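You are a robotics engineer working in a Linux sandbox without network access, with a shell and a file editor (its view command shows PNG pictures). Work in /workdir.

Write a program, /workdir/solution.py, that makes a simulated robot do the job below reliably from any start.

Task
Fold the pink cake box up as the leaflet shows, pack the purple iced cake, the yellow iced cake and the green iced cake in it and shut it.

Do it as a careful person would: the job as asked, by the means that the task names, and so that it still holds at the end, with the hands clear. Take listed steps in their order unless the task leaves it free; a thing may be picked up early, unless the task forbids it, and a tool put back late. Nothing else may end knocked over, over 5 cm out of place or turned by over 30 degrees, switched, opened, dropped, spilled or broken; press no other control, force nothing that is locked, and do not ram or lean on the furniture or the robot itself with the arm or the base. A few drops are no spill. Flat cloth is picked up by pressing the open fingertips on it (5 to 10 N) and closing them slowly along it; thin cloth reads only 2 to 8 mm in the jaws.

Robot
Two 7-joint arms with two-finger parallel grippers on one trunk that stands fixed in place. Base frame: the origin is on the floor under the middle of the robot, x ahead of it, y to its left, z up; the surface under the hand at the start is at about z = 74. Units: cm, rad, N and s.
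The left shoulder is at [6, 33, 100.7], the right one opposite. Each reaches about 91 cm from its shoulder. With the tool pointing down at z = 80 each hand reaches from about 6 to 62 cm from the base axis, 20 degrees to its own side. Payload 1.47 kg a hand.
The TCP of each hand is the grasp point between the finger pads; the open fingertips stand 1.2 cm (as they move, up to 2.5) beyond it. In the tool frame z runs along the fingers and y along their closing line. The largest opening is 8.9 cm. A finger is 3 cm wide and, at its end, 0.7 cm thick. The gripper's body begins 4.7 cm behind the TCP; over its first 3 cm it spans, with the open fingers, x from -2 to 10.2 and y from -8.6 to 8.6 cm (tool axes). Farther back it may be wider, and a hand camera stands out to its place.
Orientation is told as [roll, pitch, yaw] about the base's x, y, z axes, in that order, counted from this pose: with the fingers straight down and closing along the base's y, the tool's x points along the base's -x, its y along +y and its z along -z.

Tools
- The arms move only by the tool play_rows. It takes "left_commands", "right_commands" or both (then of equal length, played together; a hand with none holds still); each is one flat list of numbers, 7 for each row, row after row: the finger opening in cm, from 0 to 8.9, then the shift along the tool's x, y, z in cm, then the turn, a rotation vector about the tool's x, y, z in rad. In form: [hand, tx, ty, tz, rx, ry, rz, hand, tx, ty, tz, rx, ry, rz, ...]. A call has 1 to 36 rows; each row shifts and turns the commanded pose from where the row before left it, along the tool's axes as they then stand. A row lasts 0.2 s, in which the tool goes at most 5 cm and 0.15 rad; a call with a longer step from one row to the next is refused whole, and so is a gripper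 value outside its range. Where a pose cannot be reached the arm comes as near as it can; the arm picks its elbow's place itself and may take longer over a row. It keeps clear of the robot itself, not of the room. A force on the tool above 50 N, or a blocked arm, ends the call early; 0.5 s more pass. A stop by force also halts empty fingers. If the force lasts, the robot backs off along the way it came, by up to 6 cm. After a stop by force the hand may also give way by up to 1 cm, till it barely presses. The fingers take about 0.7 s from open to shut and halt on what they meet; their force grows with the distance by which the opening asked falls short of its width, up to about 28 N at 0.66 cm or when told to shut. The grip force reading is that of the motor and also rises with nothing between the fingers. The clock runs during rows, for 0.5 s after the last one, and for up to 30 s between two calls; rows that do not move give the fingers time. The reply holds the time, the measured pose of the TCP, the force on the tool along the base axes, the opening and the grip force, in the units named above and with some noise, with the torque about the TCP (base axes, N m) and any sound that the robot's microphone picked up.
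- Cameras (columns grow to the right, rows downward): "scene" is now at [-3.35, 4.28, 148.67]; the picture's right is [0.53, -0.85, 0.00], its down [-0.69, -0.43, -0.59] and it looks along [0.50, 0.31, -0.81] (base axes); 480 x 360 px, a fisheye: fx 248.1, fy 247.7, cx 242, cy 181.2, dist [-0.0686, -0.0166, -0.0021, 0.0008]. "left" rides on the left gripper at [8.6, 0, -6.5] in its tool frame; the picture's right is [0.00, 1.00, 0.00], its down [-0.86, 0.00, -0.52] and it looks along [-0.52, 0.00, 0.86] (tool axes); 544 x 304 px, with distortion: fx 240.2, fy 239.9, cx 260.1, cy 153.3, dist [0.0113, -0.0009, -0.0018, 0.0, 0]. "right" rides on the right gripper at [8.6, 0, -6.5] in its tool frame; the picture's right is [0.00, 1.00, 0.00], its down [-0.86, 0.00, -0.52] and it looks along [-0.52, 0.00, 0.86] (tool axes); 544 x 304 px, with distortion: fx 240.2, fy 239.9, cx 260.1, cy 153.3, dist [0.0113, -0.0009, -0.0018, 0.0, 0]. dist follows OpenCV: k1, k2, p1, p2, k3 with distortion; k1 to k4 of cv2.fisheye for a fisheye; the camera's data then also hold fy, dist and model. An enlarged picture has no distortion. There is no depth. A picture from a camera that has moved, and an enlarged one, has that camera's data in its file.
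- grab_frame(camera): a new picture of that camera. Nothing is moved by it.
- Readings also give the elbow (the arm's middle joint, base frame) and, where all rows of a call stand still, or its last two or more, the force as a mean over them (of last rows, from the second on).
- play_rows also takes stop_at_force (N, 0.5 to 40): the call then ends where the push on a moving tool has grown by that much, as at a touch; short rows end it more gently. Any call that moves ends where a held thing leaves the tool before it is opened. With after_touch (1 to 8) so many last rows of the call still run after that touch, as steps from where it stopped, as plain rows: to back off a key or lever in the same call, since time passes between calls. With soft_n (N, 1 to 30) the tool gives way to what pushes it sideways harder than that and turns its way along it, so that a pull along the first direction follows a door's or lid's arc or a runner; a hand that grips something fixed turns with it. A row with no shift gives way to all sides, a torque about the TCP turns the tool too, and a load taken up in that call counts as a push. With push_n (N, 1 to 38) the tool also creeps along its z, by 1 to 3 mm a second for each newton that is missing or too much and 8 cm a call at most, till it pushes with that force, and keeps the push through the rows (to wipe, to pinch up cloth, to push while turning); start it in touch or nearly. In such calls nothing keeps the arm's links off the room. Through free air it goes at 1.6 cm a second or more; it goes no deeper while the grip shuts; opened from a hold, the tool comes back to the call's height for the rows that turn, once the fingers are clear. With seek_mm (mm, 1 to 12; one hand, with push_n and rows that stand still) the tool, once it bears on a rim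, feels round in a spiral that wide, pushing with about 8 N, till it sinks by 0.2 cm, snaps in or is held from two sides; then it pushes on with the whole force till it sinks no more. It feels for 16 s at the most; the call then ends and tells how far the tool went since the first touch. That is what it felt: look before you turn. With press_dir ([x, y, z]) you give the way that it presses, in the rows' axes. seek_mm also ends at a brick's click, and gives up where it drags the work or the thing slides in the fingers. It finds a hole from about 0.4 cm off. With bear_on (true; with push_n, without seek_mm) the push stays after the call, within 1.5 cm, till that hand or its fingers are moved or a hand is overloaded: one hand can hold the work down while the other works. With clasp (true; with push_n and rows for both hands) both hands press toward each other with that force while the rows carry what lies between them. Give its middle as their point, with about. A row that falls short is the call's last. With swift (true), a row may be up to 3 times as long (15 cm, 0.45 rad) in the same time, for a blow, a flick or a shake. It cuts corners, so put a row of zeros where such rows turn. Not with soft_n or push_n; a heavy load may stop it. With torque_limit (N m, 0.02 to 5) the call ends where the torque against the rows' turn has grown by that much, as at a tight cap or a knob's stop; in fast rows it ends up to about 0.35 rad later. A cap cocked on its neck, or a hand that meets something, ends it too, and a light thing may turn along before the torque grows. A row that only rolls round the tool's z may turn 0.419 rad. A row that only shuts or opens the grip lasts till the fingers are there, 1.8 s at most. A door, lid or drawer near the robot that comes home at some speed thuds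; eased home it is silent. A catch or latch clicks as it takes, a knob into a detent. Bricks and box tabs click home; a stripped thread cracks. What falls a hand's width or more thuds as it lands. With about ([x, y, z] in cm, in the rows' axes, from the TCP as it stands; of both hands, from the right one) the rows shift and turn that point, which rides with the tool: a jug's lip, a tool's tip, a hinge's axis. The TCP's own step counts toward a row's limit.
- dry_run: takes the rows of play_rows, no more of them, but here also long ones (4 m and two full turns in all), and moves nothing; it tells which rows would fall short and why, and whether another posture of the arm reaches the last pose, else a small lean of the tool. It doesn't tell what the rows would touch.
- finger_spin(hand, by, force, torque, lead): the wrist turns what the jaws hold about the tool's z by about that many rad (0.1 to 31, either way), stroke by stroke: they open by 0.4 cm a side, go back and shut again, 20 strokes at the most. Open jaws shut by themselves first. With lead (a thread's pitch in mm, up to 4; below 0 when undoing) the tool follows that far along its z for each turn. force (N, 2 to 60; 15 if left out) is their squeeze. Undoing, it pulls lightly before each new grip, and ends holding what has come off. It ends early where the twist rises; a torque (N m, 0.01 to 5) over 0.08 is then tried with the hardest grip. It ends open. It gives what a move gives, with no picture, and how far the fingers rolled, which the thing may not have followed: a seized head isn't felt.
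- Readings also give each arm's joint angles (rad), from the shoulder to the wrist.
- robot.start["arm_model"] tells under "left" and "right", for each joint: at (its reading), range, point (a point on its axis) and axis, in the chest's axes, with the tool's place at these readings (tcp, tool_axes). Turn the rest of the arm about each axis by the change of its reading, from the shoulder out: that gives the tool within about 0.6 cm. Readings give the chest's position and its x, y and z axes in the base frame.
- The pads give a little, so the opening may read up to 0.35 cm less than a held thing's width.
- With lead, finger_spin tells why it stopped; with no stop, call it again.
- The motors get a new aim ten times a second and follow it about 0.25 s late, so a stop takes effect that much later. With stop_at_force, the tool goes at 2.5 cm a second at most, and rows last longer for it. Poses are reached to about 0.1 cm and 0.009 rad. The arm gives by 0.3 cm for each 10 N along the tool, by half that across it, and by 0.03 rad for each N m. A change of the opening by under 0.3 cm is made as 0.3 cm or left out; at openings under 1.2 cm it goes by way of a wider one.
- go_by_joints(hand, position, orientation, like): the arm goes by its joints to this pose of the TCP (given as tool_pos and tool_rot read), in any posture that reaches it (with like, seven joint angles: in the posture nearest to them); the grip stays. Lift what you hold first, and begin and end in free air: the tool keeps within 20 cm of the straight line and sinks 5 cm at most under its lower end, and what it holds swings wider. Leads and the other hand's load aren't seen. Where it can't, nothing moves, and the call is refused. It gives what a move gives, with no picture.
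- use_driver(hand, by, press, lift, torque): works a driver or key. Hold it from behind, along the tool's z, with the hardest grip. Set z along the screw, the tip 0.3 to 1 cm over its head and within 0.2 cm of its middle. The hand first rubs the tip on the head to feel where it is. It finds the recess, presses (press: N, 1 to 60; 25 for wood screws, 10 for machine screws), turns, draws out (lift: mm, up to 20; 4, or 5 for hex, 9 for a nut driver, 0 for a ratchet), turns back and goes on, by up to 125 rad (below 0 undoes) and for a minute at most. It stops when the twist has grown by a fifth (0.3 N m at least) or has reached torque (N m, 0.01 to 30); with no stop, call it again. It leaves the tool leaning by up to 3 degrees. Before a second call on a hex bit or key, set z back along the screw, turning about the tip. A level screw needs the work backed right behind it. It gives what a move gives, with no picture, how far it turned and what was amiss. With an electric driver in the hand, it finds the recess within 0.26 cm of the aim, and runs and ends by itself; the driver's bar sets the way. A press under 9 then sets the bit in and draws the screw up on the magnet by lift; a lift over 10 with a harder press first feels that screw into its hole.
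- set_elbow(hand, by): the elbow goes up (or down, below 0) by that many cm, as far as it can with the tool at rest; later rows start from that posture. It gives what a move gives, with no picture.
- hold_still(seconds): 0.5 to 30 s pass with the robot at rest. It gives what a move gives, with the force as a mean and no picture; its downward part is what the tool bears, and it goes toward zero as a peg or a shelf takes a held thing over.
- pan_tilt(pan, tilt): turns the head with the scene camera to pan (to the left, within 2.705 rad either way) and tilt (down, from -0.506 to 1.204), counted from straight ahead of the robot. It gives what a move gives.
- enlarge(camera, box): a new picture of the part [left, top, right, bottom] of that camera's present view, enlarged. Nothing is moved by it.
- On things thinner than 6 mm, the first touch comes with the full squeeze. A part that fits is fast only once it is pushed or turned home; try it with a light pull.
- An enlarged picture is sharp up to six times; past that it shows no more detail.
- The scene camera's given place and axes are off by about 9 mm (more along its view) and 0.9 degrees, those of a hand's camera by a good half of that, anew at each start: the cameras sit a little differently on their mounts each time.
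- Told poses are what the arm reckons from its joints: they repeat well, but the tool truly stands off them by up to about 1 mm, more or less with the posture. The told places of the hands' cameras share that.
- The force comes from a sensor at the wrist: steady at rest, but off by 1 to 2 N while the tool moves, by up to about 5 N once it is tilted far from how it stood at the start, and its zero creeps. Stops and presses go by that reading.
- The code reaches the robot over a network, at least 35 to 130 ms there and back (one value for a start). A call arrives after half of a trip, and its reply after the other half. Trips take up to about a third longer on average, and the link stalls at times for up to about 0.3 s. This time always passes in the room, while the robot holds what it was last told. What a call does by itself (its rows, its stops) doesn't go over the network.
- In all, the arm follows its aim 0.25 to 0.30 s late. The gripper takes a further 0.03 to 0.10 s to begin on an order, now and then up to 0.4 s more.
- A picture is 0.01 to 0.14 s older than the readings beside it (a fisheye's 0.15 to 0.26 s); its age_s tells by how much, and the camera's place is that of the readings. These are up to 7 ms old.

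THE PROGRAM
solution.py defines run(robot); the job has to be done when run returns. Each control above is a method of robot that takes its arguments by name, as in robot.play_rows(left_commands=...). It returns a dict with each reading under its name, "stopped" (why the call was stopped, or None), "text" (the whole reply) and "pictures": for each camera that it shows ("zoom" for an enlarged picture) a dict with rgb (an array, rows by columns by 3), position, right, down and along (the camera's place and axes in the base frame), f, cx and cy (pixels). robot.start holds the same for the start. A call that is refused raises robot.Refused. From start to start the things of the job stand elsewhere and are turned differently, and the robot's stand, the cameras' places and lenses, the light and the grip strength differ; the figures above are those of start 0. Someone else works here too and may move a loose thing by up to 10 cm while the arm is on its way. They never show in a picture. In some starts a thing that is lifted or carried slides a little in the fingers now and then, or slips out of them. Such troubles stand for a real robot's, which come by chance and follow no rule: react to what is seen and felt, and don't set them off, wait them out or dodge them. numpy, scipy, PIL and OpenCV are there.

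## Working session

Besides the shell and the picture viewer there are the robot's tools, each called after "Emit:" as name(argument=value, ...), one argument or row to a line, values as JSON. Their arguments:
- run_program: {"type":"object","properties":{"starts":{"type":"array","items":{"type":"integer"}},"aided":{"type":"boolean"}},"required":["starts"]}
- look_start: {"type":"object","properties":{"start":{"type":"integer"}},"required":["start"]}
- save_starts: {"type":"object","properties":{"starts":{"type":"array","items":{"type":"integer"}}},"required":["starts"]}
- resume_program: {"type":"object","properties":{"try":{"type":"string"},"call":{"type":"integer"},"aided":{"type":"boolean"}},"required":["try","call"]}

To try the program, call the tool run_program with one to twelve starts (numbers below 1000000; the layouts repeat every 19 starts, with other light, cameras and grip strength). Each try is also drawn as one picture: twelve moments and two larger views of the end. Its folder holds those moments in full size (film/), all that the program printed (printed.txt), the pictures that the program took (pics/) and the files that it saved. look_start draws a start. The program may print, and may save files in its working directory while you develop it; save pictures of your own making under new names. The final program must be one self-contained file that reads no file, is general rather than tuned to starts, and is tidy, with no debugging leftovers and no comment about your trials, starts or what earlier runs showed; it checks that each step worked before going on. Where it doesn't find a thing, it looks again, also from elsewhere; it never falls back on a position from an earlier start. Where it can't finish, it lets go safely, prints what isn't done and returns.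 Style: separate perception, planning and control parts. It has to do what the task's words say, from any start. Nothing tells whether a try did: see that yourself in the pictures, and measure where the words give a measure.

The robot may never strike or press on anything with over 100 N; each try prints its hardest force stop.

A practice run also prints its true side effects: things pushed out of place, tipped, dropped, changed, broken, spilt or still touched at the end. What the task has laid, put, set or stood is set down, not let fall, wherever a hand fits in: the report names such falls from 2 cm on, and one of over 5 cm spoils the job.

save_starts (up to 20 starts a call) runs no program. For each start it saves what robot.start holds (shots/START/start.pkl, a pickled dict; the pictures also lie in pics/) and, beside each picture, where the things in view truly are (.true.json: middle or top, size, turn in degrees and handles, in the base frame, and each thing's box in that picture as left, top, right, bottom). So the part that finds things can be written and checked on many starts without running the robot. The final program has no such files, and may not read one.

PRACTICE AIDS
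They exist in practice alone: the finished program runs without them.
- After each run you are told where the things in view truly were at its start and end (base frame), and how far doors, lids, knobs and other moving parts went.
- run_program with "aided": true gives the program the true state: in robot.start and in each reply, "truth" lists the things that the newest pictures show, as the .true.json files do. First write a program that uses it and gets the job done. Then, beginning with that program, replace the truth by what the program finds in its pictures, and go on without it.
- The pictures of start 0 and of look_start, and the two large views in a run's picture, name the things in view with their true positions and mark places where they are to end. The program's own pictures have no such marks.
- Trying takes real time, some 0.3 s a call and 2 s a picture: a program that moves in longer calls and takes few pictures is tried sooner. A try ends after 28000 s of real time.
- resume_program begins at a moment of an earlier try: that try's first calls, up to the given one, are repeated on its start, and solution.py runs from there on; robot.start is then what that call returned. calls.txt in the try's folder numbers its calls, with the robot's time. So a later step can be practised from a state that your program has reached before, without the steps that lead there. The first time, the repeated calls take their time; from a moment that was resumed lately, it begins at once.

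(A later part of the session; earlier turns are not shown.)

```bash
cd /workdir; cat src/p4.py
```

```text
# ======================================================================================================
# Control
# ======================================================================================================

class Slipped(Trouble):
    """What the hand carried has left it."""


class Rig:
    """The robot, with poses and forces told in the box's frame."""

    def __init__(self, robot, box):
        self.robot, self.box, self.readings = robot, box, robot.start
        self.clicks, self.wall = 0, np.inf
        self.cameras = {name: Camera(name) for name in (LEFT, RIGHT, SCENE)}
        self.hands = {side: Hand(self, side) for side in (LEFT, RIGHT)}
        self.overview = None

    @property
    def frame(self):
        return self.box.frame

    def local(self, tip, rot=None, gap=None):
        """A pose that is given in the world."""
        return Pose(self.frame.to_local(tip), None if rot is None else self.frame.rot.T @ rot, gap)

    def call(self, control, **arguments):
        try:
            reply = getattr(self.robot, control)(**arguments)
        except self.robot.Refused as refusal:
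            raise Trouble(f'{control} was refused: {refusal}') from None
        if 'left_tool_pos' in reply:
            self.readings = reply
        self.clicks += ''.join(re.findall(r'heard:.*', reply.get('text', ''))).count('click')
        return reply

    def wait(self, seconds):
        self.call('hold_still', seconds=seconds)

    def look(self, name):
        picture = Picture(self.call('grab_frame', camera=name)['pictures'][name], self.cameras[name])
        if name == SCENE:
            self.overview = picture
        return picture

    def zoom(self, points):
        """An enlarged picture from the head camera that holds these points of the world."""
        pixels, size = self.overview.project(points), vec(*self.overview.rgb.shape[1::-1])
        half = size / 2 * min(1, ((np.ptp(pixels, axis=0) + 24) / size).max())
        middle = np.clip((pixels.min(0) + pixels.max(0)) / 2, half, size - half)
        reply = self.call('enlarge', camera=SCENE, box=[*(middle - half).tolist(), *(middle + half).tolist()])
        return Picture(reply['pictures']['zoom'], self.cameras[SCENE])

    def move(self, ways, step=4.0, swing=0.13, **options):
        """Take each hand through its way points. Returns True if that ended early at a touch."""
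        paths = {hand: trace(hand.pose(), poses, step, swing) for hand, poses in ways.items()}
        count, done, restarts = max(map(len, paths.values())), 0, 0
        while done < count:
            rows = range(done, min(count, done + 36))
            commands = {hand.side + '_commands': hand.rows([path[min(i, len(path) - 1)] for i in rows])
                        for hand, path in paths.items()}
            stopped = self.call('play_rows', **commands, **options)['stopped']
            for hand in paths:
                hand.update_aim(bool(stopped) or 'push_n' in options)
            if not stopped:
                done = rows.stop
            elif 'as much as was asked' in stopped:
                return True
            elif 'held thing left' not in stopped or restarts > 4:
                raise Trouble(stopped)
            elif any(hand.carrying for hand in paths):
                raise Slipped(stopped)
            else:
                restarts += 1
                done += int(re.search(r'row (\d+)', stopped).group(1)) - 1
        return False


class Hand:
    def __init__(self, rig, side):
        self.rig, self.side, self.arm = rig, side, Arm(rig.readings, side)
        self.aim, self.gap = self.tool(), min(8.9, self.read('grip_width'))
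        self.carrying, self.strain = False, np.zeros(3)

    def read(self, name):
        return self.rig.readings[f'{self.side}_{name}']

    def tool(self):
        return vec(*self.read('tool_pos')), Rotation.from_euler('xyz', self.read('tool_rot')).as_matrix() @ POINTING_DOWN

    def force(self):
        return self.read('contact_force') @ self.rig.frame.rot

    def pose(self, measured=False):
        (tcp, rot), gap = (self.tool(), self.read('grip_width')) if measured else (self.aim, self.gap)
        return Pose(self.rig.frame.to_local(tcp + tip_length(gap) * rot[:, 2]), self.rig.frame.rot.T @ rot, gap)

    def tool_at(self, pose):
        rot = self.rig.frame.rot @ pose.rot
        return self.rig.frame.to_world(pose.tip) - tip_length(pose.gap) * rot[:, 2], rot

    def rows(self, path):
        """The commands that take the aim along a path."""
        commands = []
        for pose in path:
            (tcp, rot), self.aim = self.aim, self.tool_at(pose)
            self.gap = float(np.clip(pose.gap, 0, 8.9))
            commands += [self.gap, *((self.aim[0] - tcp) @ rot), *Rotation.from_matrix(rot.T @ self.aim[1]).as_rotvec()]
        return [float(number) for number in commands]

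    def update_aim(self, lost):
        """After a stop, a press or a row that fell short, the robot goes on from where the tool is."""
        tcp, rot = self.tool()
        astray = norm(tcp - self.aim[0]) > 0.5 or Rotation.from_matrix(rot.T @ self.aim[1]).magnitude() > 0.04
        if lost or (astray and norm(self.force()) < 2.5):
            self.aim = tcp, rot

    def move(self, *ways, **options):
        return self.rig.move({self: ways}, **options)

    def shift(self, *offset, **options):
        self.move(Pose(self.pose().tip + offset), **options)

    def jump(self, pose):
        """Go to a pose through free air, in a well-chosen posture."""
        if pose.gap is not None and abs(pose.gap - self.gap) > 0.2:
            self.move(Pose(gap=pose.gap))
        tcp, rot = self.tool_at(pose._replace(gap=self.gap))
        if norm(tcp - self.aim[0]) < 1 and np.allclose(rot, self.aim[1], atol=0.05):
            self.move(pose)
            return
        joints = self.arm.posture(tcp, rot, self.read('joint angles'), self.rig.wall)
        if joints is None:
            raise Trouble(f'the {self.side} hand does not reach')
        stopped = self.rig.call('go_by_joints', hand=self.side, position=tcp.tolist(), like=joints.tolist(),
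                                orientation=Rotation.from_matrix(rot @ POINTING_DOWN).as_euler('xyz').tolist())['stopped']
        self.aim = tcp, rot
        self.update_aim(bool(stopped))
        if stopped:
            raise Trouble(stopped)

    def touch(self, pose, depth, force=3):
        """From a pose, go down until the fingers touch. Returns the force read before the touch."""
        self.move(pose, STAY, STAY)
        idle = self.force()
        if not self.move(Pose(pose.tip - depth * UP), step=0.2, stop_at_force=force):
            raise Trouble(f'the {self.side} hand touched nothing')
        return idle

    def press(self, force, shift=(0, 0, 0)):
        """Press straight down, and keep on pressing until this hand moves again."""
        pose = self.pose()
        self.move(Pose(pose.tip + shift), STAY, STAY, STAY, step=0.3, push_n=force, bear_on=True,
                  press_dir=(-UP @ pose.rot).tolist())

    def hold_down(self, hold, force=30):
        """Pin the box, and trim the sideways force so that it stays put when the other hand pushes."""
        self.jump(Pose(hold.spot + 12 * UP, hold.rot, 0))
        idle = self.touch(Pose(hold.spot + 1.5 * UP), 1.5)
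        self.press(12)
        felt = self.force() - idle
        excess = felt[:2] * force / max(felt[2], 8) - hold.pull
        for _ in range(3):
            shift = vec(*excess, 0) / 16
            self.strain += shift
            self.press(force, shift)
            excess = (self.force() - idle)[:2] - hold.pull
            if norm(excess) < 2:
                break

    def let_up(self):
        """Come off what the hand presses on without dragging it."""
        relaxed, self.strain = self.pose().tip - self.strain, np.zeros(3)
        self.move(Pose(relaxed + 1.4 * UP), Pose(relaxed + 4 * UP), step=0.7)
        self.update_aim(True)
        self.shift(*(5 * UP - 5 * self.pose().rot[:, 2]))

    def withdraw(self):
        """Set down what the hand carries, let go, and back out along the fingers."""
        carrying, self.carrying = self.carrying, False
        if carrying:
            self.move(Pose(self.pose().tip * (1, 1, 0) + GRIP_HEIGHT * UP), step=0.4, stop_at_force=3)
        if carrying or (self.read('gripper_force') > 5 and self.read('grip_width') > 0.2):
            self.move(Pose(gap=min(8.9, self.read('grip_width') + 2)), STAY, STAY)
        if self.pose().tip[2] < 12:
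            self.let_up()

    def look(self):
        self.rig.wait(0.5)
        return self.rig.look(self.side)
```

```bash
cd /workdir; cat src/p5.py
```

```text
# ======================================================================================================
# The job
# ======================================================================================================

class Job:
    ATTEMPTS = 4

    def __init__(self, robot):
        self.box = Box(Frame(45, 15, NOMINAL_TABLE))
        self.rig = Rig(robot, self.box)
        self.left, self.right = self.rig.hands[LEFT], self.rig.hands[RIGHT]
        self.table = self.goal = self.hold = None
        self.cakes = {}

    def steps(self):
        def folds(*names):
            return [(f'fold the {name}', self.fold, name) for name in names]

        return [('find the blank and the cakes', self.survey),
                ('slide the blank into place', self.place_blank),
                *folds('near side', 'far side', 'far back ear', 'near back ear', 'far front ear', 'near front ear'),
                ('raise the front wall', self.raise_front_wall),
                ('roll the inner wall over the ears', self.roll_inner_wall),
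                *folds('near wing', 'far wing', 'flap'),
                ('raise the back wall', self.raise_back_wall),
                *[(f'pack the {colour} cake', self.pack, colour) for colour in CAKES],
                ('shut the lid', self.shut_lid)]

    def run(self):
        steps = self.steps()
        while steps and self.persist(*steps[0]):
            steps.pop(0)
        print('Not done: ' + ', '.join(step[0] for step in steps) if steps else 'The box is folded, packed and shut.')

    def persist(self, title, action, *arguments):
        for _ in range(self.ATTEMPTS):
            try:
                action(*arguments)
                return True
            except Trouble as trouble:
                print(f'Could not {title}: {trouble}')
                self.stand_clear()
        return False

    # -------------------------------------------------------------------------------- hands at rest

    def other(self, hand):
        return self.left if hand is self.right else self.right

    def rest(self, hand):
        x, y, z = self.box.frame.to_world(MIDDLE)
        y = min(y + 25, self.rig.wall - 12) if hand is self.left else y - 33
        hand.jump(self.rig.local(vec(np.clip(x - 3, 36, 46), y, z + 18), stance(-180)))

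    def pin(self, hold):
        """Have the box held down in that way; returns the free hand."""
        holder = self.rig.hands[hold.side]
        if self.hold is not hold:
            self.unpin()
            self.rest(self.other(holder))
            self.locate(self.other(holder))
            self.hold = hold
            holder.hold_down(hold)
        return self.other(holder)

    def unpin(self):
        if self.hold:
            holder = self.rig.hands[self.hold.side]
            self.rest(self.other(holder))
            self.hold = None
            holder.let_up()

    def stand_clear(self):
        """After trouble: let go of everything and draw both hands back."""
        first = self.other(self.rig.hands[self.hold.side]) if self.hold else self.left
        self.hold = None
        for hand in (first, self.other(first)):
            with suppress(Trouble):
                hand.withdraw()

    # ------------------------------------------------------------------------------------- looking

    def close_up(self):
        return self.rig.zoom(np.concatenate([slab[0] for slab in self.box.slabs().values()]))

    def locate(self, *hands):
        """Bring the box's frame up to date, from the head camera and these hands' cameras."""
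        def fits(reaches):
            share, length = fit_box(self.box, pictures, reaches=reaches)
            return share > 0.65 and length > 25

        pictures, known = [hand.look() for hand in hands] + [self.close_up()], self.box.frame
        if not fits((1.2, 0.5, 0.3)):
            self.box.frame, _ = search_box(self.rig.look(SCENE), self.box)
            pictures[-1] = self.close_up()
            if not fits((2.5, 1.2, 0.5, 0.3)):
                self.box.frame = known
                raise Trouble('the box is not where it was, and is not to be seen')
        return pictures

    def measure(self, name, pictures, lowest, highest):
        angle = measure_crease(self.box, pictures, name, lowest, highest)
        self.box.set_angle(name, angle)
        return angle

    def views(self, hand, *spots):
        """A picture for each (shift in y from the blank's middle, bearing of the camera)."""
        pictures = []
        for shift, bearing in spots:
            target = self.box.frame.to_world(MIDDLE) + (0, shift, 0)
            hand.jump(self.rig.local(*view_pose(target, bearing, 25, hand.arm.shoulder)))
            pictures.append(hand.look())
        return pictures

    def calibrate(self, pictures):
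        for picture in pictures:
            learn_cast(picture, self.box)
        share, length = fit_box(self.box, pictures, True, (3.5, 2, 1, 0.5, 0.3))
        if share < 0.75 or length < 150:
            raise Trouble('the pictures of the blank do not agree')

    def see_cake(self, colour, pictures, near, reach):
        """Note where the cake is; ovals that lie in front of the box's panels are print."""
        found = []
        for picture in pictures:
            for cake in find_cakes(picture, colour, near, reach):
                pixel = picture.project(cake.centre + ICING_HIGH * UP)[None, None]
                if self.in_tray(cake) or not covered(silhouette(picture, self.box), pixel).any():
                    found.append(cake)
        if found:
            self.cakes[colour] = min(found, key=lambda cake: cake.misfit)
        return bool(found)

    def in_tray(self, cake):
        return bool(np.all(np.abs(self.box.frame.to_local(cake.centre)[:2]) < (HALF_WIDTH - 1.5, HALF_DEPTH - 1.5)))

    def search_cake(self, colour, pictures=()):
        """Look for a cake all over the table: with the head camera first, then with the hands' cameras."""
        middle = self.box.frame.to_world(MIDDLE)
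        if self.see_cake(colour, [*pictures, self.rig.look(SCENE)], middle, 48):
            return
        for hand, shift in ((self.left, 25), (self.right, -25), (self.left, 12), (self.right, -10)):
            target = vec(middle[0], min(middle[1] + shift, self.rig.wall - 14), middle[2])
            hand.jump(self.rig.local(*view_pose(target, 0, 29, hand.arm.shoulder)))
            pictures = [hand.look(), self.rig.look(SCENE)]
            self.rest(hand)
            if self.see_cake(colour, pictures, middle, 48):
                return
        raise Trouble(f'the {colour} cake is not to be seen')

    # ------------------------------------------------------------------------------- getting ready

    def find_blank(self):
        for pan in (0.25, 0.7, -0.2):
            self.rig.call('pan_tilt', pan=pan, tilt=0.95)
            self.rig.wait(0.5)
            picture = self.rig.look(SCENE)
            self.box.frame, score = search_box(picture, self.box)
            if score > 0.55:
                fit_box(self.box, [picture], reaches=(2, 1))
                return
            self.right.jump(self.rig.local(vec(40, -35, NOMINAL_TABLE + 28), stance(-180)))
        raise Trouble('the blank is not to be seen')

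    def survey(self):
        """Find the blank, feel the table's height, calibrate the cameras on the blank and map the table."""
        self.find_blank()
        self.rest(self.right)
        self.left.jump(self.rig.local(self.box.frame.to_world(MIDDLE + 14 * UP), stance(-180), 0))
        self.left.touch(Pose(MIDDLE + 2.5 * UP), 5)
        touched = self.box.frame.to_world(self.left.pose(measured=True).tip)
        self.box.frame.origin[2] = touched[2] - 2 * HALF - 0.05
        self.left.shift(0, 0, 14)
        pictures = self.views(self.left, (0, 0), (0, -90), (16, -90)) + [self.rig.look(SCENE)]
        pictures += self.views(self.left, (-3, 90))
        self.calibrate(pictures + [self.close_up()])
        if np.any(np.abs(self.box.frame.to_local(touched) - MIDDLE) > (7.5, 19, 1)):
            raise Trouble('the blank has moved')
        self.map_table(pictures)
        self.rest(self.left)
        pictures += self.views(self.right, (-8, 0), (-6, -90)) + [self.rig.look(SCENE)]
        self.rest(self.right)
        pictures += [self.rig.look(SCENE), self.close_up()]
        self.calibrate(pictures)
        for colour in CAKES:
            self.search_cake(colour, pictures)
        self.map_table(pictures)
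        self.goal = work_frame(self.table, self.box.frame.origin[2])

    def map_table(self, pictures):
        for colour in CAKES:
            self.see_cake(colour, pictures, self.box.frame.to_world(MIDDLE), 48)
        self.table = Table(pictures, self.box, self.cakes.values())
        self.rig.wall = self.table.left + 1

    def place_blank(self):
        """Move the cakes out of the way, and slide the blank stroke by stroke to where it is folded."""
        for _ in range(8):
            self.rest(self.left)
            self.rest(self.right)
            self.locate(self.left, self.right)
            frames = slide_path(self.box.frame, self.goal, self.table)
            pictures = [self.rig.look(SCENE)]
            for colour in CAKES:
                self.see_cake(colour, pictures, self.box.frame.to_world(MIDDLE), 48)
            in_the_way = [colour for colour in CAKES if not out_of_the_way(self.cakes[colour].centre, frames)]
            if in_the_way:
                for colour in in_the_way:
                    self.park(colour, frames)
            elif norm(self.box.frame.origin - self.goal.origin) > 1.2 or abs(wrap(self.box.frame.yaw)) > 3:
                self.slide(first_stroke(frames))
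            else:
                pictures = self.views(self.left, (0, -90), (0, 90))
                self.rest(self.left)
                pictures += self.views(self.right, (-5, 180), (-5, 0))
                self.rest(self.right)
                return self.calibrate(pictures + [self.close_up()])
        raise Trouble('the blank does not get there')

    def slide(self, frames):
        """Press on the blank with a fingertip of each hand and take it through these frames."""
        spots, ways = slide_spots(frames), {}
        for side, hand in self.rig.hands.items():
            spot = frames[0].to_world(spots[side])
            rot = stance(-180, 16, heading(*(hand.arm.shoulder - spot)[:2]))
            hand.jump(self.rig.local(spot + 12 * UP, rot, 0))
        self.locate(self.left, self.right)
        if norm(self.box.frame.origin - frames[0].origin) > 1.5:
            return
        for side, hand in self.rig.hands.items():
            hand.touch(Pose(spots[side] + 1.5 * UP), 1.8)
            height = hand.pose().tip[2] - 0.3
            ways[hand] = [self.rig.local(frame.to_world(spots[side] + height * UP)) for frame in frames]
        self.rig.move(ways)
        self.rig.move({hand: [Pose(poses[-1].tip + 12 * UP)] for hand, poses in ways.items()})
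        self.box.frame = frames[-1]

    # ---------------------------------------------------------------------------------------- cakes

    def hand_for(self, colour):
        middle = self.box.frame.to_world(MIDDLE)
        return self.left if self.cakes[colour].centre[1] > middle[1] else self.right

    def grasp_for(self, colour, hand):
        low = [cake.centre for other, cake in self.cakes.items() if other != colour]
        corners = np.concatenate([slab[0] for slab in self.box.slabs().values()])
        high = corners[corners[:, 2] > self.box.frame.origin[2] + 6]
        return plan_grasp(self.cakes[colour], hand.arm.shoulder, self.table, low, high)

    def take(self, colour, hand):
        """Look at the cake from just above it, grip it gently and lift it; returns the grasp."""
        for _ in range(5):
            expected, grasp = self.cakes[colour], self.grasp_for(colour, hand)
            hand.jump(self.rig.local(expected.centre + 9 * UP, stance(grasp.yaw), grasp.open))
            if not self.see_cake(colour, [hand.look()], expected.centre, 15):
                self.rest(hand)
                self.search_cake(colour)
                continue
            foot, twist = self.cakes[colour].centre, wrap(self.cakes[colour].yaw - expected.yaw, -90, 180)
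            if norm(foot - expected.centre) > 1.5 or abs(twist) > 20:
                continue
            hand.move(self.rig.local(foot + 3.5 * UP, stance(grasp.yaw + twist)), STAY)
            if hand.move(self.rig.local(foot + GRIP_HEIGHT * UP), step=0.5, stop_at_force=4):
                raise Trouble('a finger came down on something')
            hand.move(Pose(gap=grasp.shut), STAY, STAY, STAY)
            hand.carrying = True
            hand.shift(0, 0, 3, step=1.5)
            self.check_held(colour, hand)
            return grasp
        raise Trouble(f'the {colour} cake does not keep still')

    def check_held(self, colour, hand):
        foot = self.box.frame.to_world(hand.pose().tip) - GRIP_HEIGHT * UP
        if icing_share(hand.look(), colour, foot) < 0.4:
            raise Slipped(f'the {colour} cake is not in the hand')

    def set_down(self, colour, hand, grasp):
        """Lower the cake onto what is under it, let go, and see that it stands there."""
        self.check_held(colour, hand)
        x, y, _ = hand.pose().tip
        in_tray = abs(x) < HALF_WIDTH and abs(y) < HALF_DEPTH
        foot = vec(x, y, 2 * HALF * in_tray)
        hand.move(Pose(foot + (GRIP_HEIGHT + 0.05) * UP), step=1.2)
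        hand.carrying = False
        hand.move(Pose(gap=grasp.shut + 1.6), STAY, STAY, Pose(foot + 9 * UP))
        self.cakes[colour] = Cake(self.box.frame.to_world(vec(x, y, 0)), self.box.frame.yaw + 90, 0)
        if icing_share(hand.look(), colour, self.box.frame.to_world(foot)) < 0.4:
            raise Slipped(f'the {colour} cake is not where it was put')

    def park(self, colour, frames):
        hand, others = self.hand_for(colour), [cake.centre for other, cake in self.cakes.items() if other != colour]
        spot = parking_spot(self.cakes[colour], hand.side, hand.arm.shoulder, frames, self.table, others)
        spot = spot + (3 + GRIP_HEIGHT) * UP
        grasp = self.take(colour, hand)
        hand.move(self.rig.local(spot), step=2.5)
        hand.jump(self.rig.local(spot, stance(-180 if grasp.lengthwise else -270)))
        self.set_down(colour, hand, grasp)
        self.cakes[colour] = self.cakes[colour]._replace(yaw=90)

    def pack(self, colour):
        for hand in (self.left, self.right):
            self.rest(hand)
        self.locate(self.right)
        self.search_cake(colour)
        hand = self.hand_for(colour)
        if not self.grasp_for(colour, hand).lengthwise:
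            self.park(colour, [self.box.frame])
        grasp = self.take(colour, hand)
        route = route_to_slot(self.box.frame.to_local(self.cakes[colour].centre), SLOTS[CAKES.index(colour)])
        ways = [Pose(point + GRIP_HEIGHT * UP) for point in route]
        hand.move(*ways[:2], step=2.5)
        hand.jump(ways[1]._replace(rot=stance(-180)))
        hand.move(*ways[2:], step=2.5)
        self.set_down(colour, hand, grasp)
        hand.move(*[Pose(point * (1, 1, 0) + 12 * UP) for point in route[:0:-1]])

    # -------------------------------------------------------------------------------------- folding

    def fold(self, name):
        """Fold a side, ear, wing or the flap; bend it further if it springs back too far."""
        fold, is_ear = FOLDS[name], name.endswith('ear')
        hand, bend = self.pin(fold.hold), fold.bend
        for _ in range(2):
            (self.sweep_ear if is_ear else self.bend_over)(hand, name, fold._replace(bend=bend))
            self.box.set_angle(name, 0.58 * bend)
            angle = self.check_fold(hand, name)
            if angle >= fold.least:
                return
            bend += 6
        raise Trouble(f'it stands at {angle:.0f} degrees')

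    def check_fold(self, hand, name):
        ears = [ear for ear, panel in PANELS.items() if panel.parent == name]
        for ear in ears:
            self.box.set_angle(ear, -30)
        pictures = self.locate(hand)
        angle = self.measure(name, pictures, -60 if name.endswith('ear') else 0, 120)
        for ear in ears:
            self.measure(ear, pictures, -60, 30)
            angle = self.measure(name, pictures, angle - 10, angle + 10)
        return angle

    def prise(self, hand, lever, start, push, stages, back):
        """Raise a panel that lies flat or nearly, by the pad's friction on its edge, and let it sink back."""
        length, rise = lever.length, lever.length * sin(start)
        edge = length * cos(start) - 0.18 * rise
        idle = hand.touch(lever.at(length + 0.7, 0.7), 1.3, force=2)
        ground = lever.place(hand.pose(measured=True))[1] - 0.05
        hand.move(lever.at(length + 0.7, ground), lever.at(edge - 0.6, ground), step=0.4)
        lever.hinge = lever.hinge + lever.outward * np.clip(lever.place(hand.pose(True))[0] + 0.15 - edge, -0.3, 0.3)
        radius, angle = length + lever.place(hand.pose())[0] - edge, start

        def on_arc(r, a):
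            return lever.at(r * cos(a) - 0.18 * rise, ground + r * sin(a) - rise + 0.02 * np.clip(a - start, 0, 12))

        for stage in (stage for stage in stages if stage > start):
            felt = (hand.force() - idle) @ (lever.outward * cos(angle) + UP * sin(angle))
            if felt < 2:
                raise Trouble('the edge slipped off the pad')
            radius -= np.clip((push - felt) / 16, -0.4, 0.4)
            hand.move(*[on_arc(radius, a) for a in np.linspace(angle, stage, 4)])
            angle = stage
        sinking = [on_arc(radius + (length - 0.1 - radius) * t ** 3, angle + (max(back, start) - angle) * t)
                   for t in np.linspace(0.1, 1, 10)]
        hand.move(*sinking, lever.at(length + 0.7, max(length * sin(back) - rise, ground + 0.15)),
                  lever.at(length + 0.7, ground + 0.15), step=0.6)

    def reach_for(self, hand, lever, name):
        """Bring the hand over a panel's edge and look; returns the angle at which the panel stands."""
        hand.jump(lever.at(lever.length + 0.7, 10))
        pictures = self.locate(hand)
        if name not in self.box.loose:
            self.box.set_angle(name, 0)
            return 0
        return self.measure(name, pictures, 0, 120)

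    def bend_over(self, hand, name, fold):
        lever = Lever(name, fold.yaw)
        length, start = lever.length, self.reach_for(hand, lever, name)
        if start < 22:
            self.prise(hand, lever, start, 9 if name == 'flap' else 11, (6, 16, 30, 45, 60), 30)
        else:
            hand.move(lever.at(length + 0.7, 0.5))
        aim = fold.bend + 4
        hand.move(*[lever.under_edge(a) for a in range(20, 81, 10)],
                  *[lever.on_face(a) for a in np.linspace(90, aim, 8)], step=0.8)
        for _ in range(5):
            out, up = lever.place(hand.pose(measured=True))
            lacking = fold.bend - wrap(heading(out, up - HALF), -90) - 0.5
            if lacking < 1.5 or norm(hand.force()) > 25:
                break
            aim += min(8, 1.3 * lacking)
            hand.move(lever.on_face(aim), step=0.3)
        self.rig.wait(fold.dwell)
        sprung = 0.6 * fold.bend
        hand.move(*[lever.on_face(a) for a in np.linspace(aim, sprung, 7)],
                  *[lever.at(length * cos(sprung) + 0.4, up) for up in (length + 0.3, 10)], step=0.8)

    def sweep_ear(self, hand, name, fold):
        def at(angle, gap=0, up=0):
            return ear_pose(name, fold.yaw, angle, gap, up)

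        hand.jump(at(-42, 0.6, 9))
        self.locate(hand)
        hand.move(at(-42, 0.6))
        hand.move(*[at(a) for a in np.linspace(-42, fold.bend, 14)], step=1.2)
        self.rig.wait(fold.dwell)
        hand.move(*[at(a) for a in np.linspace(fold.bend, 80, 6)], at(80, up=9), step=1.5)

    def raise_front_wall(self):
        """Stand the front wall up with the inner wall on top of it; it springs back half way."""
        hand, lever = self.pin(FLOOR_BACK), Lever('front wall', -180, 9.15)
        start = self.reach_for(hand, lever, 'front wall')
        if start < 6:
            self.prise(hand, lever, start, 8.5, (4, 12, 22), 2)
        else:
            hand.move(lever.at(lever.length + 0.7, 0.5))
        ways = [lever.under_edge(a, np.interp(a, (40, 61), (0.3, 1)), np.interp(a, (30, 50), (0.55, 0)))
                for a in range(2, 81, 6)] + [lever.on_face(86), lever.on_face(92)]
        hand.move(*ways, STAY, STAY, step=0.8)
        hand.move(*ways[:7:-1], lever.at(6.9, 6.5), lever.at(6.9, 12), step=1)
        self.box.set_angle('front wall', 43)
        angle = self.measure('front wall', self.locate(hand), 0, 100)
        if angle < 30:
            raise Trouble(f'it stands at {angle:.0f} degrees')

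    def roll_inner_wall(self):
        """Tip the inner wall over the ears, straddle the wall and squeeze until the tabs click into the floor."""
        hand, clicks = self.pin(FLOOR_BACK), self.rig.clicks
        hand.jump(one_finger(vec(-11, 12), 55))
        self.locate(hand)
        hand.move(one_finger(vec(-11, 5.2), 58))
        pushes = pushing_over()
        hand.move(*pushes[:4], step=0.6)
        for way in pushes[4:] + [straddle(89, 130, 2.55, 2.9), straddle(89, 145, 2.46, 2.8)]:
            hand.move(way, step=0.4, swing=0.06)
            if norm(hand.force()) > 20:
                raise Trouble('the wall jams')
        for way in (squeeze(2.8, 1.3), squeeze(2.2, 1.3), squeeze(1.6, 1.7), squeeze(0.9, 1.9)._replace(gap=0),
                    squeeze(0.9, 1.2)._replace(gap=0)):
            hand.move(way, STAY, STAY, step=0.4)
        hand.move(squeeze(3, 1.3), STAY, squeeze(3, 10), step=1)
        if self.rig.clicks - clicks < 2:
            raise Trouble('the tabs did not click home')
        for name, angle in TRAY.items():
            self.box.set_angle(name, angle, loose=False)

    def raise_back_wall(self):
        """With the tray held by its front wall, lift the lid by its flap and push the back wall upright."""
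        self.unpin()
        left, right = self.left, self.right
        right.jump(Pose(vec(0, -6.33, 12), stance(-180), 3))
        left.jump(Pose(vec(0, 24, 12), stance(-180), 3.6))
        self.locate(left, right)
        right.move(Pose(vec(0, -6.33, 12)), Pose(vec(0, -6.33, 2)), Pose(gap=0.9), Pose(gap=0), STAY, STAY)
        left.move(Pose(vec(0, 24, 12)), Pose(vec(0, 24, 1.6)))
        left.move(Pose(vec(0, 23.25, 1.6), gap=0), STAY, STAY, STAY, step=0.3)
        lifted = [lifting_flap(angle) for angle in range(0, 49, 6)]
        left.move(*lifted, *lifted[:1:-1], step=1.5)
        tip = left.pose().tip
        left.move(Pose(tip + (0, 0.4, 0), gap=3.6), STAY, Pose(tip + (0, 0.5, 5)))
        left.move(Pose(vec(0, 26.5, 11), stance(-180, 15, 90), 0), Pose(vec(0, 26.5, 2.5), stance(-180, 20, 90)),
                  Pose(vec(0, 24, 0.9), stance(-180, 28, 90)))
        pushes = [pushing_lid(wall, wall / 8) for wall in range(10, 91, 5)]
        left.move(*pushes, pushing_lid(90, 15), pushing_lid(90, 20), step=1.2)
        self.rig.wait(8)
        left.move(*pushes[:6:-1], Pose(vec(0, 22, 13), stance(-180, 30, 90)), Pose(vec(0, 26, 20), stance(-180)), step=1.2)
        right.move(Pose(gap=3), STAY, Pose(vec(0, -6.33, 12)))
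        self.box.set_angle('back wall', 46)
        self.box.set_angle('lid', 6)
        angle = self.measure('back wall', self.locate(right), 0, 100)
        if angle < 30:
            raise Trouble(f'it stands at {angle:.0f} degrees')

    def shut_lid(self):
        """Swing the lid over, bend its flap in behind the inner wall and press the lid home."""
        left, right = self.left, self.right
        self.rest(left)
        right.jump(Pose(vec(0, -8, 12), stance(-180)))
        self.locate(right)
        wall_top = vec(0, -6.15, WALL + 2 * HALF + 0.57)
        right.jump(Pose(wall_top + (0, -2, 8), stance(-180, 62, -90), 0))
        right.touch(Pose(wall_top + 0.6 * UP), 1.5)
        right.press(8, -0.3 * UP)
        left.move(Pose(vec(0, 26, 18), gap=0), Pose(vec(0, 23, 13), stance(-180, 30, 90)), pushing_lid(38, 5),
                  *[pushing_lid(wall, wall / 8) for wall in range(45, 91, 5)],
                  *[pushing_lid(90, lid, np.interp(lid, (15, 60), (10.4, 6.7))) for lid in range(15, 61, 5)], step=1.5)
        tip = right.pose().tip
        right.move(Pose(tip + (0, 0, 0.6)), Pose(tip + (0, -0.5, 1.1)), Pose(tip + (0, -3.5, 1.1)), step=0.4)
        right.update_aim(True)
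        right.move(guiding_flap(60, 60, 2.4, 1.2), step=1)
        right.move(*[guiding_flap(60, *at) for at in ((62, 2.9), (80, 2.7), (95, 2.5), (108, 2.4))], step=0.6)
        stages = np.linspace((60, 108, 2.4), (77, 112, 1.3), 8)
        self.rig.move({left: [pushing_lid(90, lid, 6.7) for lid, _, _ in stages],
                       right: [guiding_flap(*stage) for stage in stages]})
        tip = right.pose().tip
        right.move(Pose(tip + (0, -3, 1)), Pose(tip + (0, -6, 6)), step=1.5)
        for lid in (81, 85, 89, 92):
            left.move(pushing_lid(90, lid, 6.7), step=0.4)
            if norm(left.force()) > 14:
                raise Trouble('the lid jams')
        self.rig.wait(3)
        left.shift(0, 3, 8, step=1)
        self.rest(left)
        right.jump(Pose(vec(0, -14, 16), stance(-180)))
        self.rig.wait(3)
        for name, angle in SHUT.items():
            self.box.set_angle(name, angle)
        angle = self.measure('lid', self.locate(right), 30, 100)
        if angle < 84:
            raise Trouble(f'it stands at {angle:.0f} degrees')
        self.rest(right)


def run(robot):
    Job(robot).run()
```

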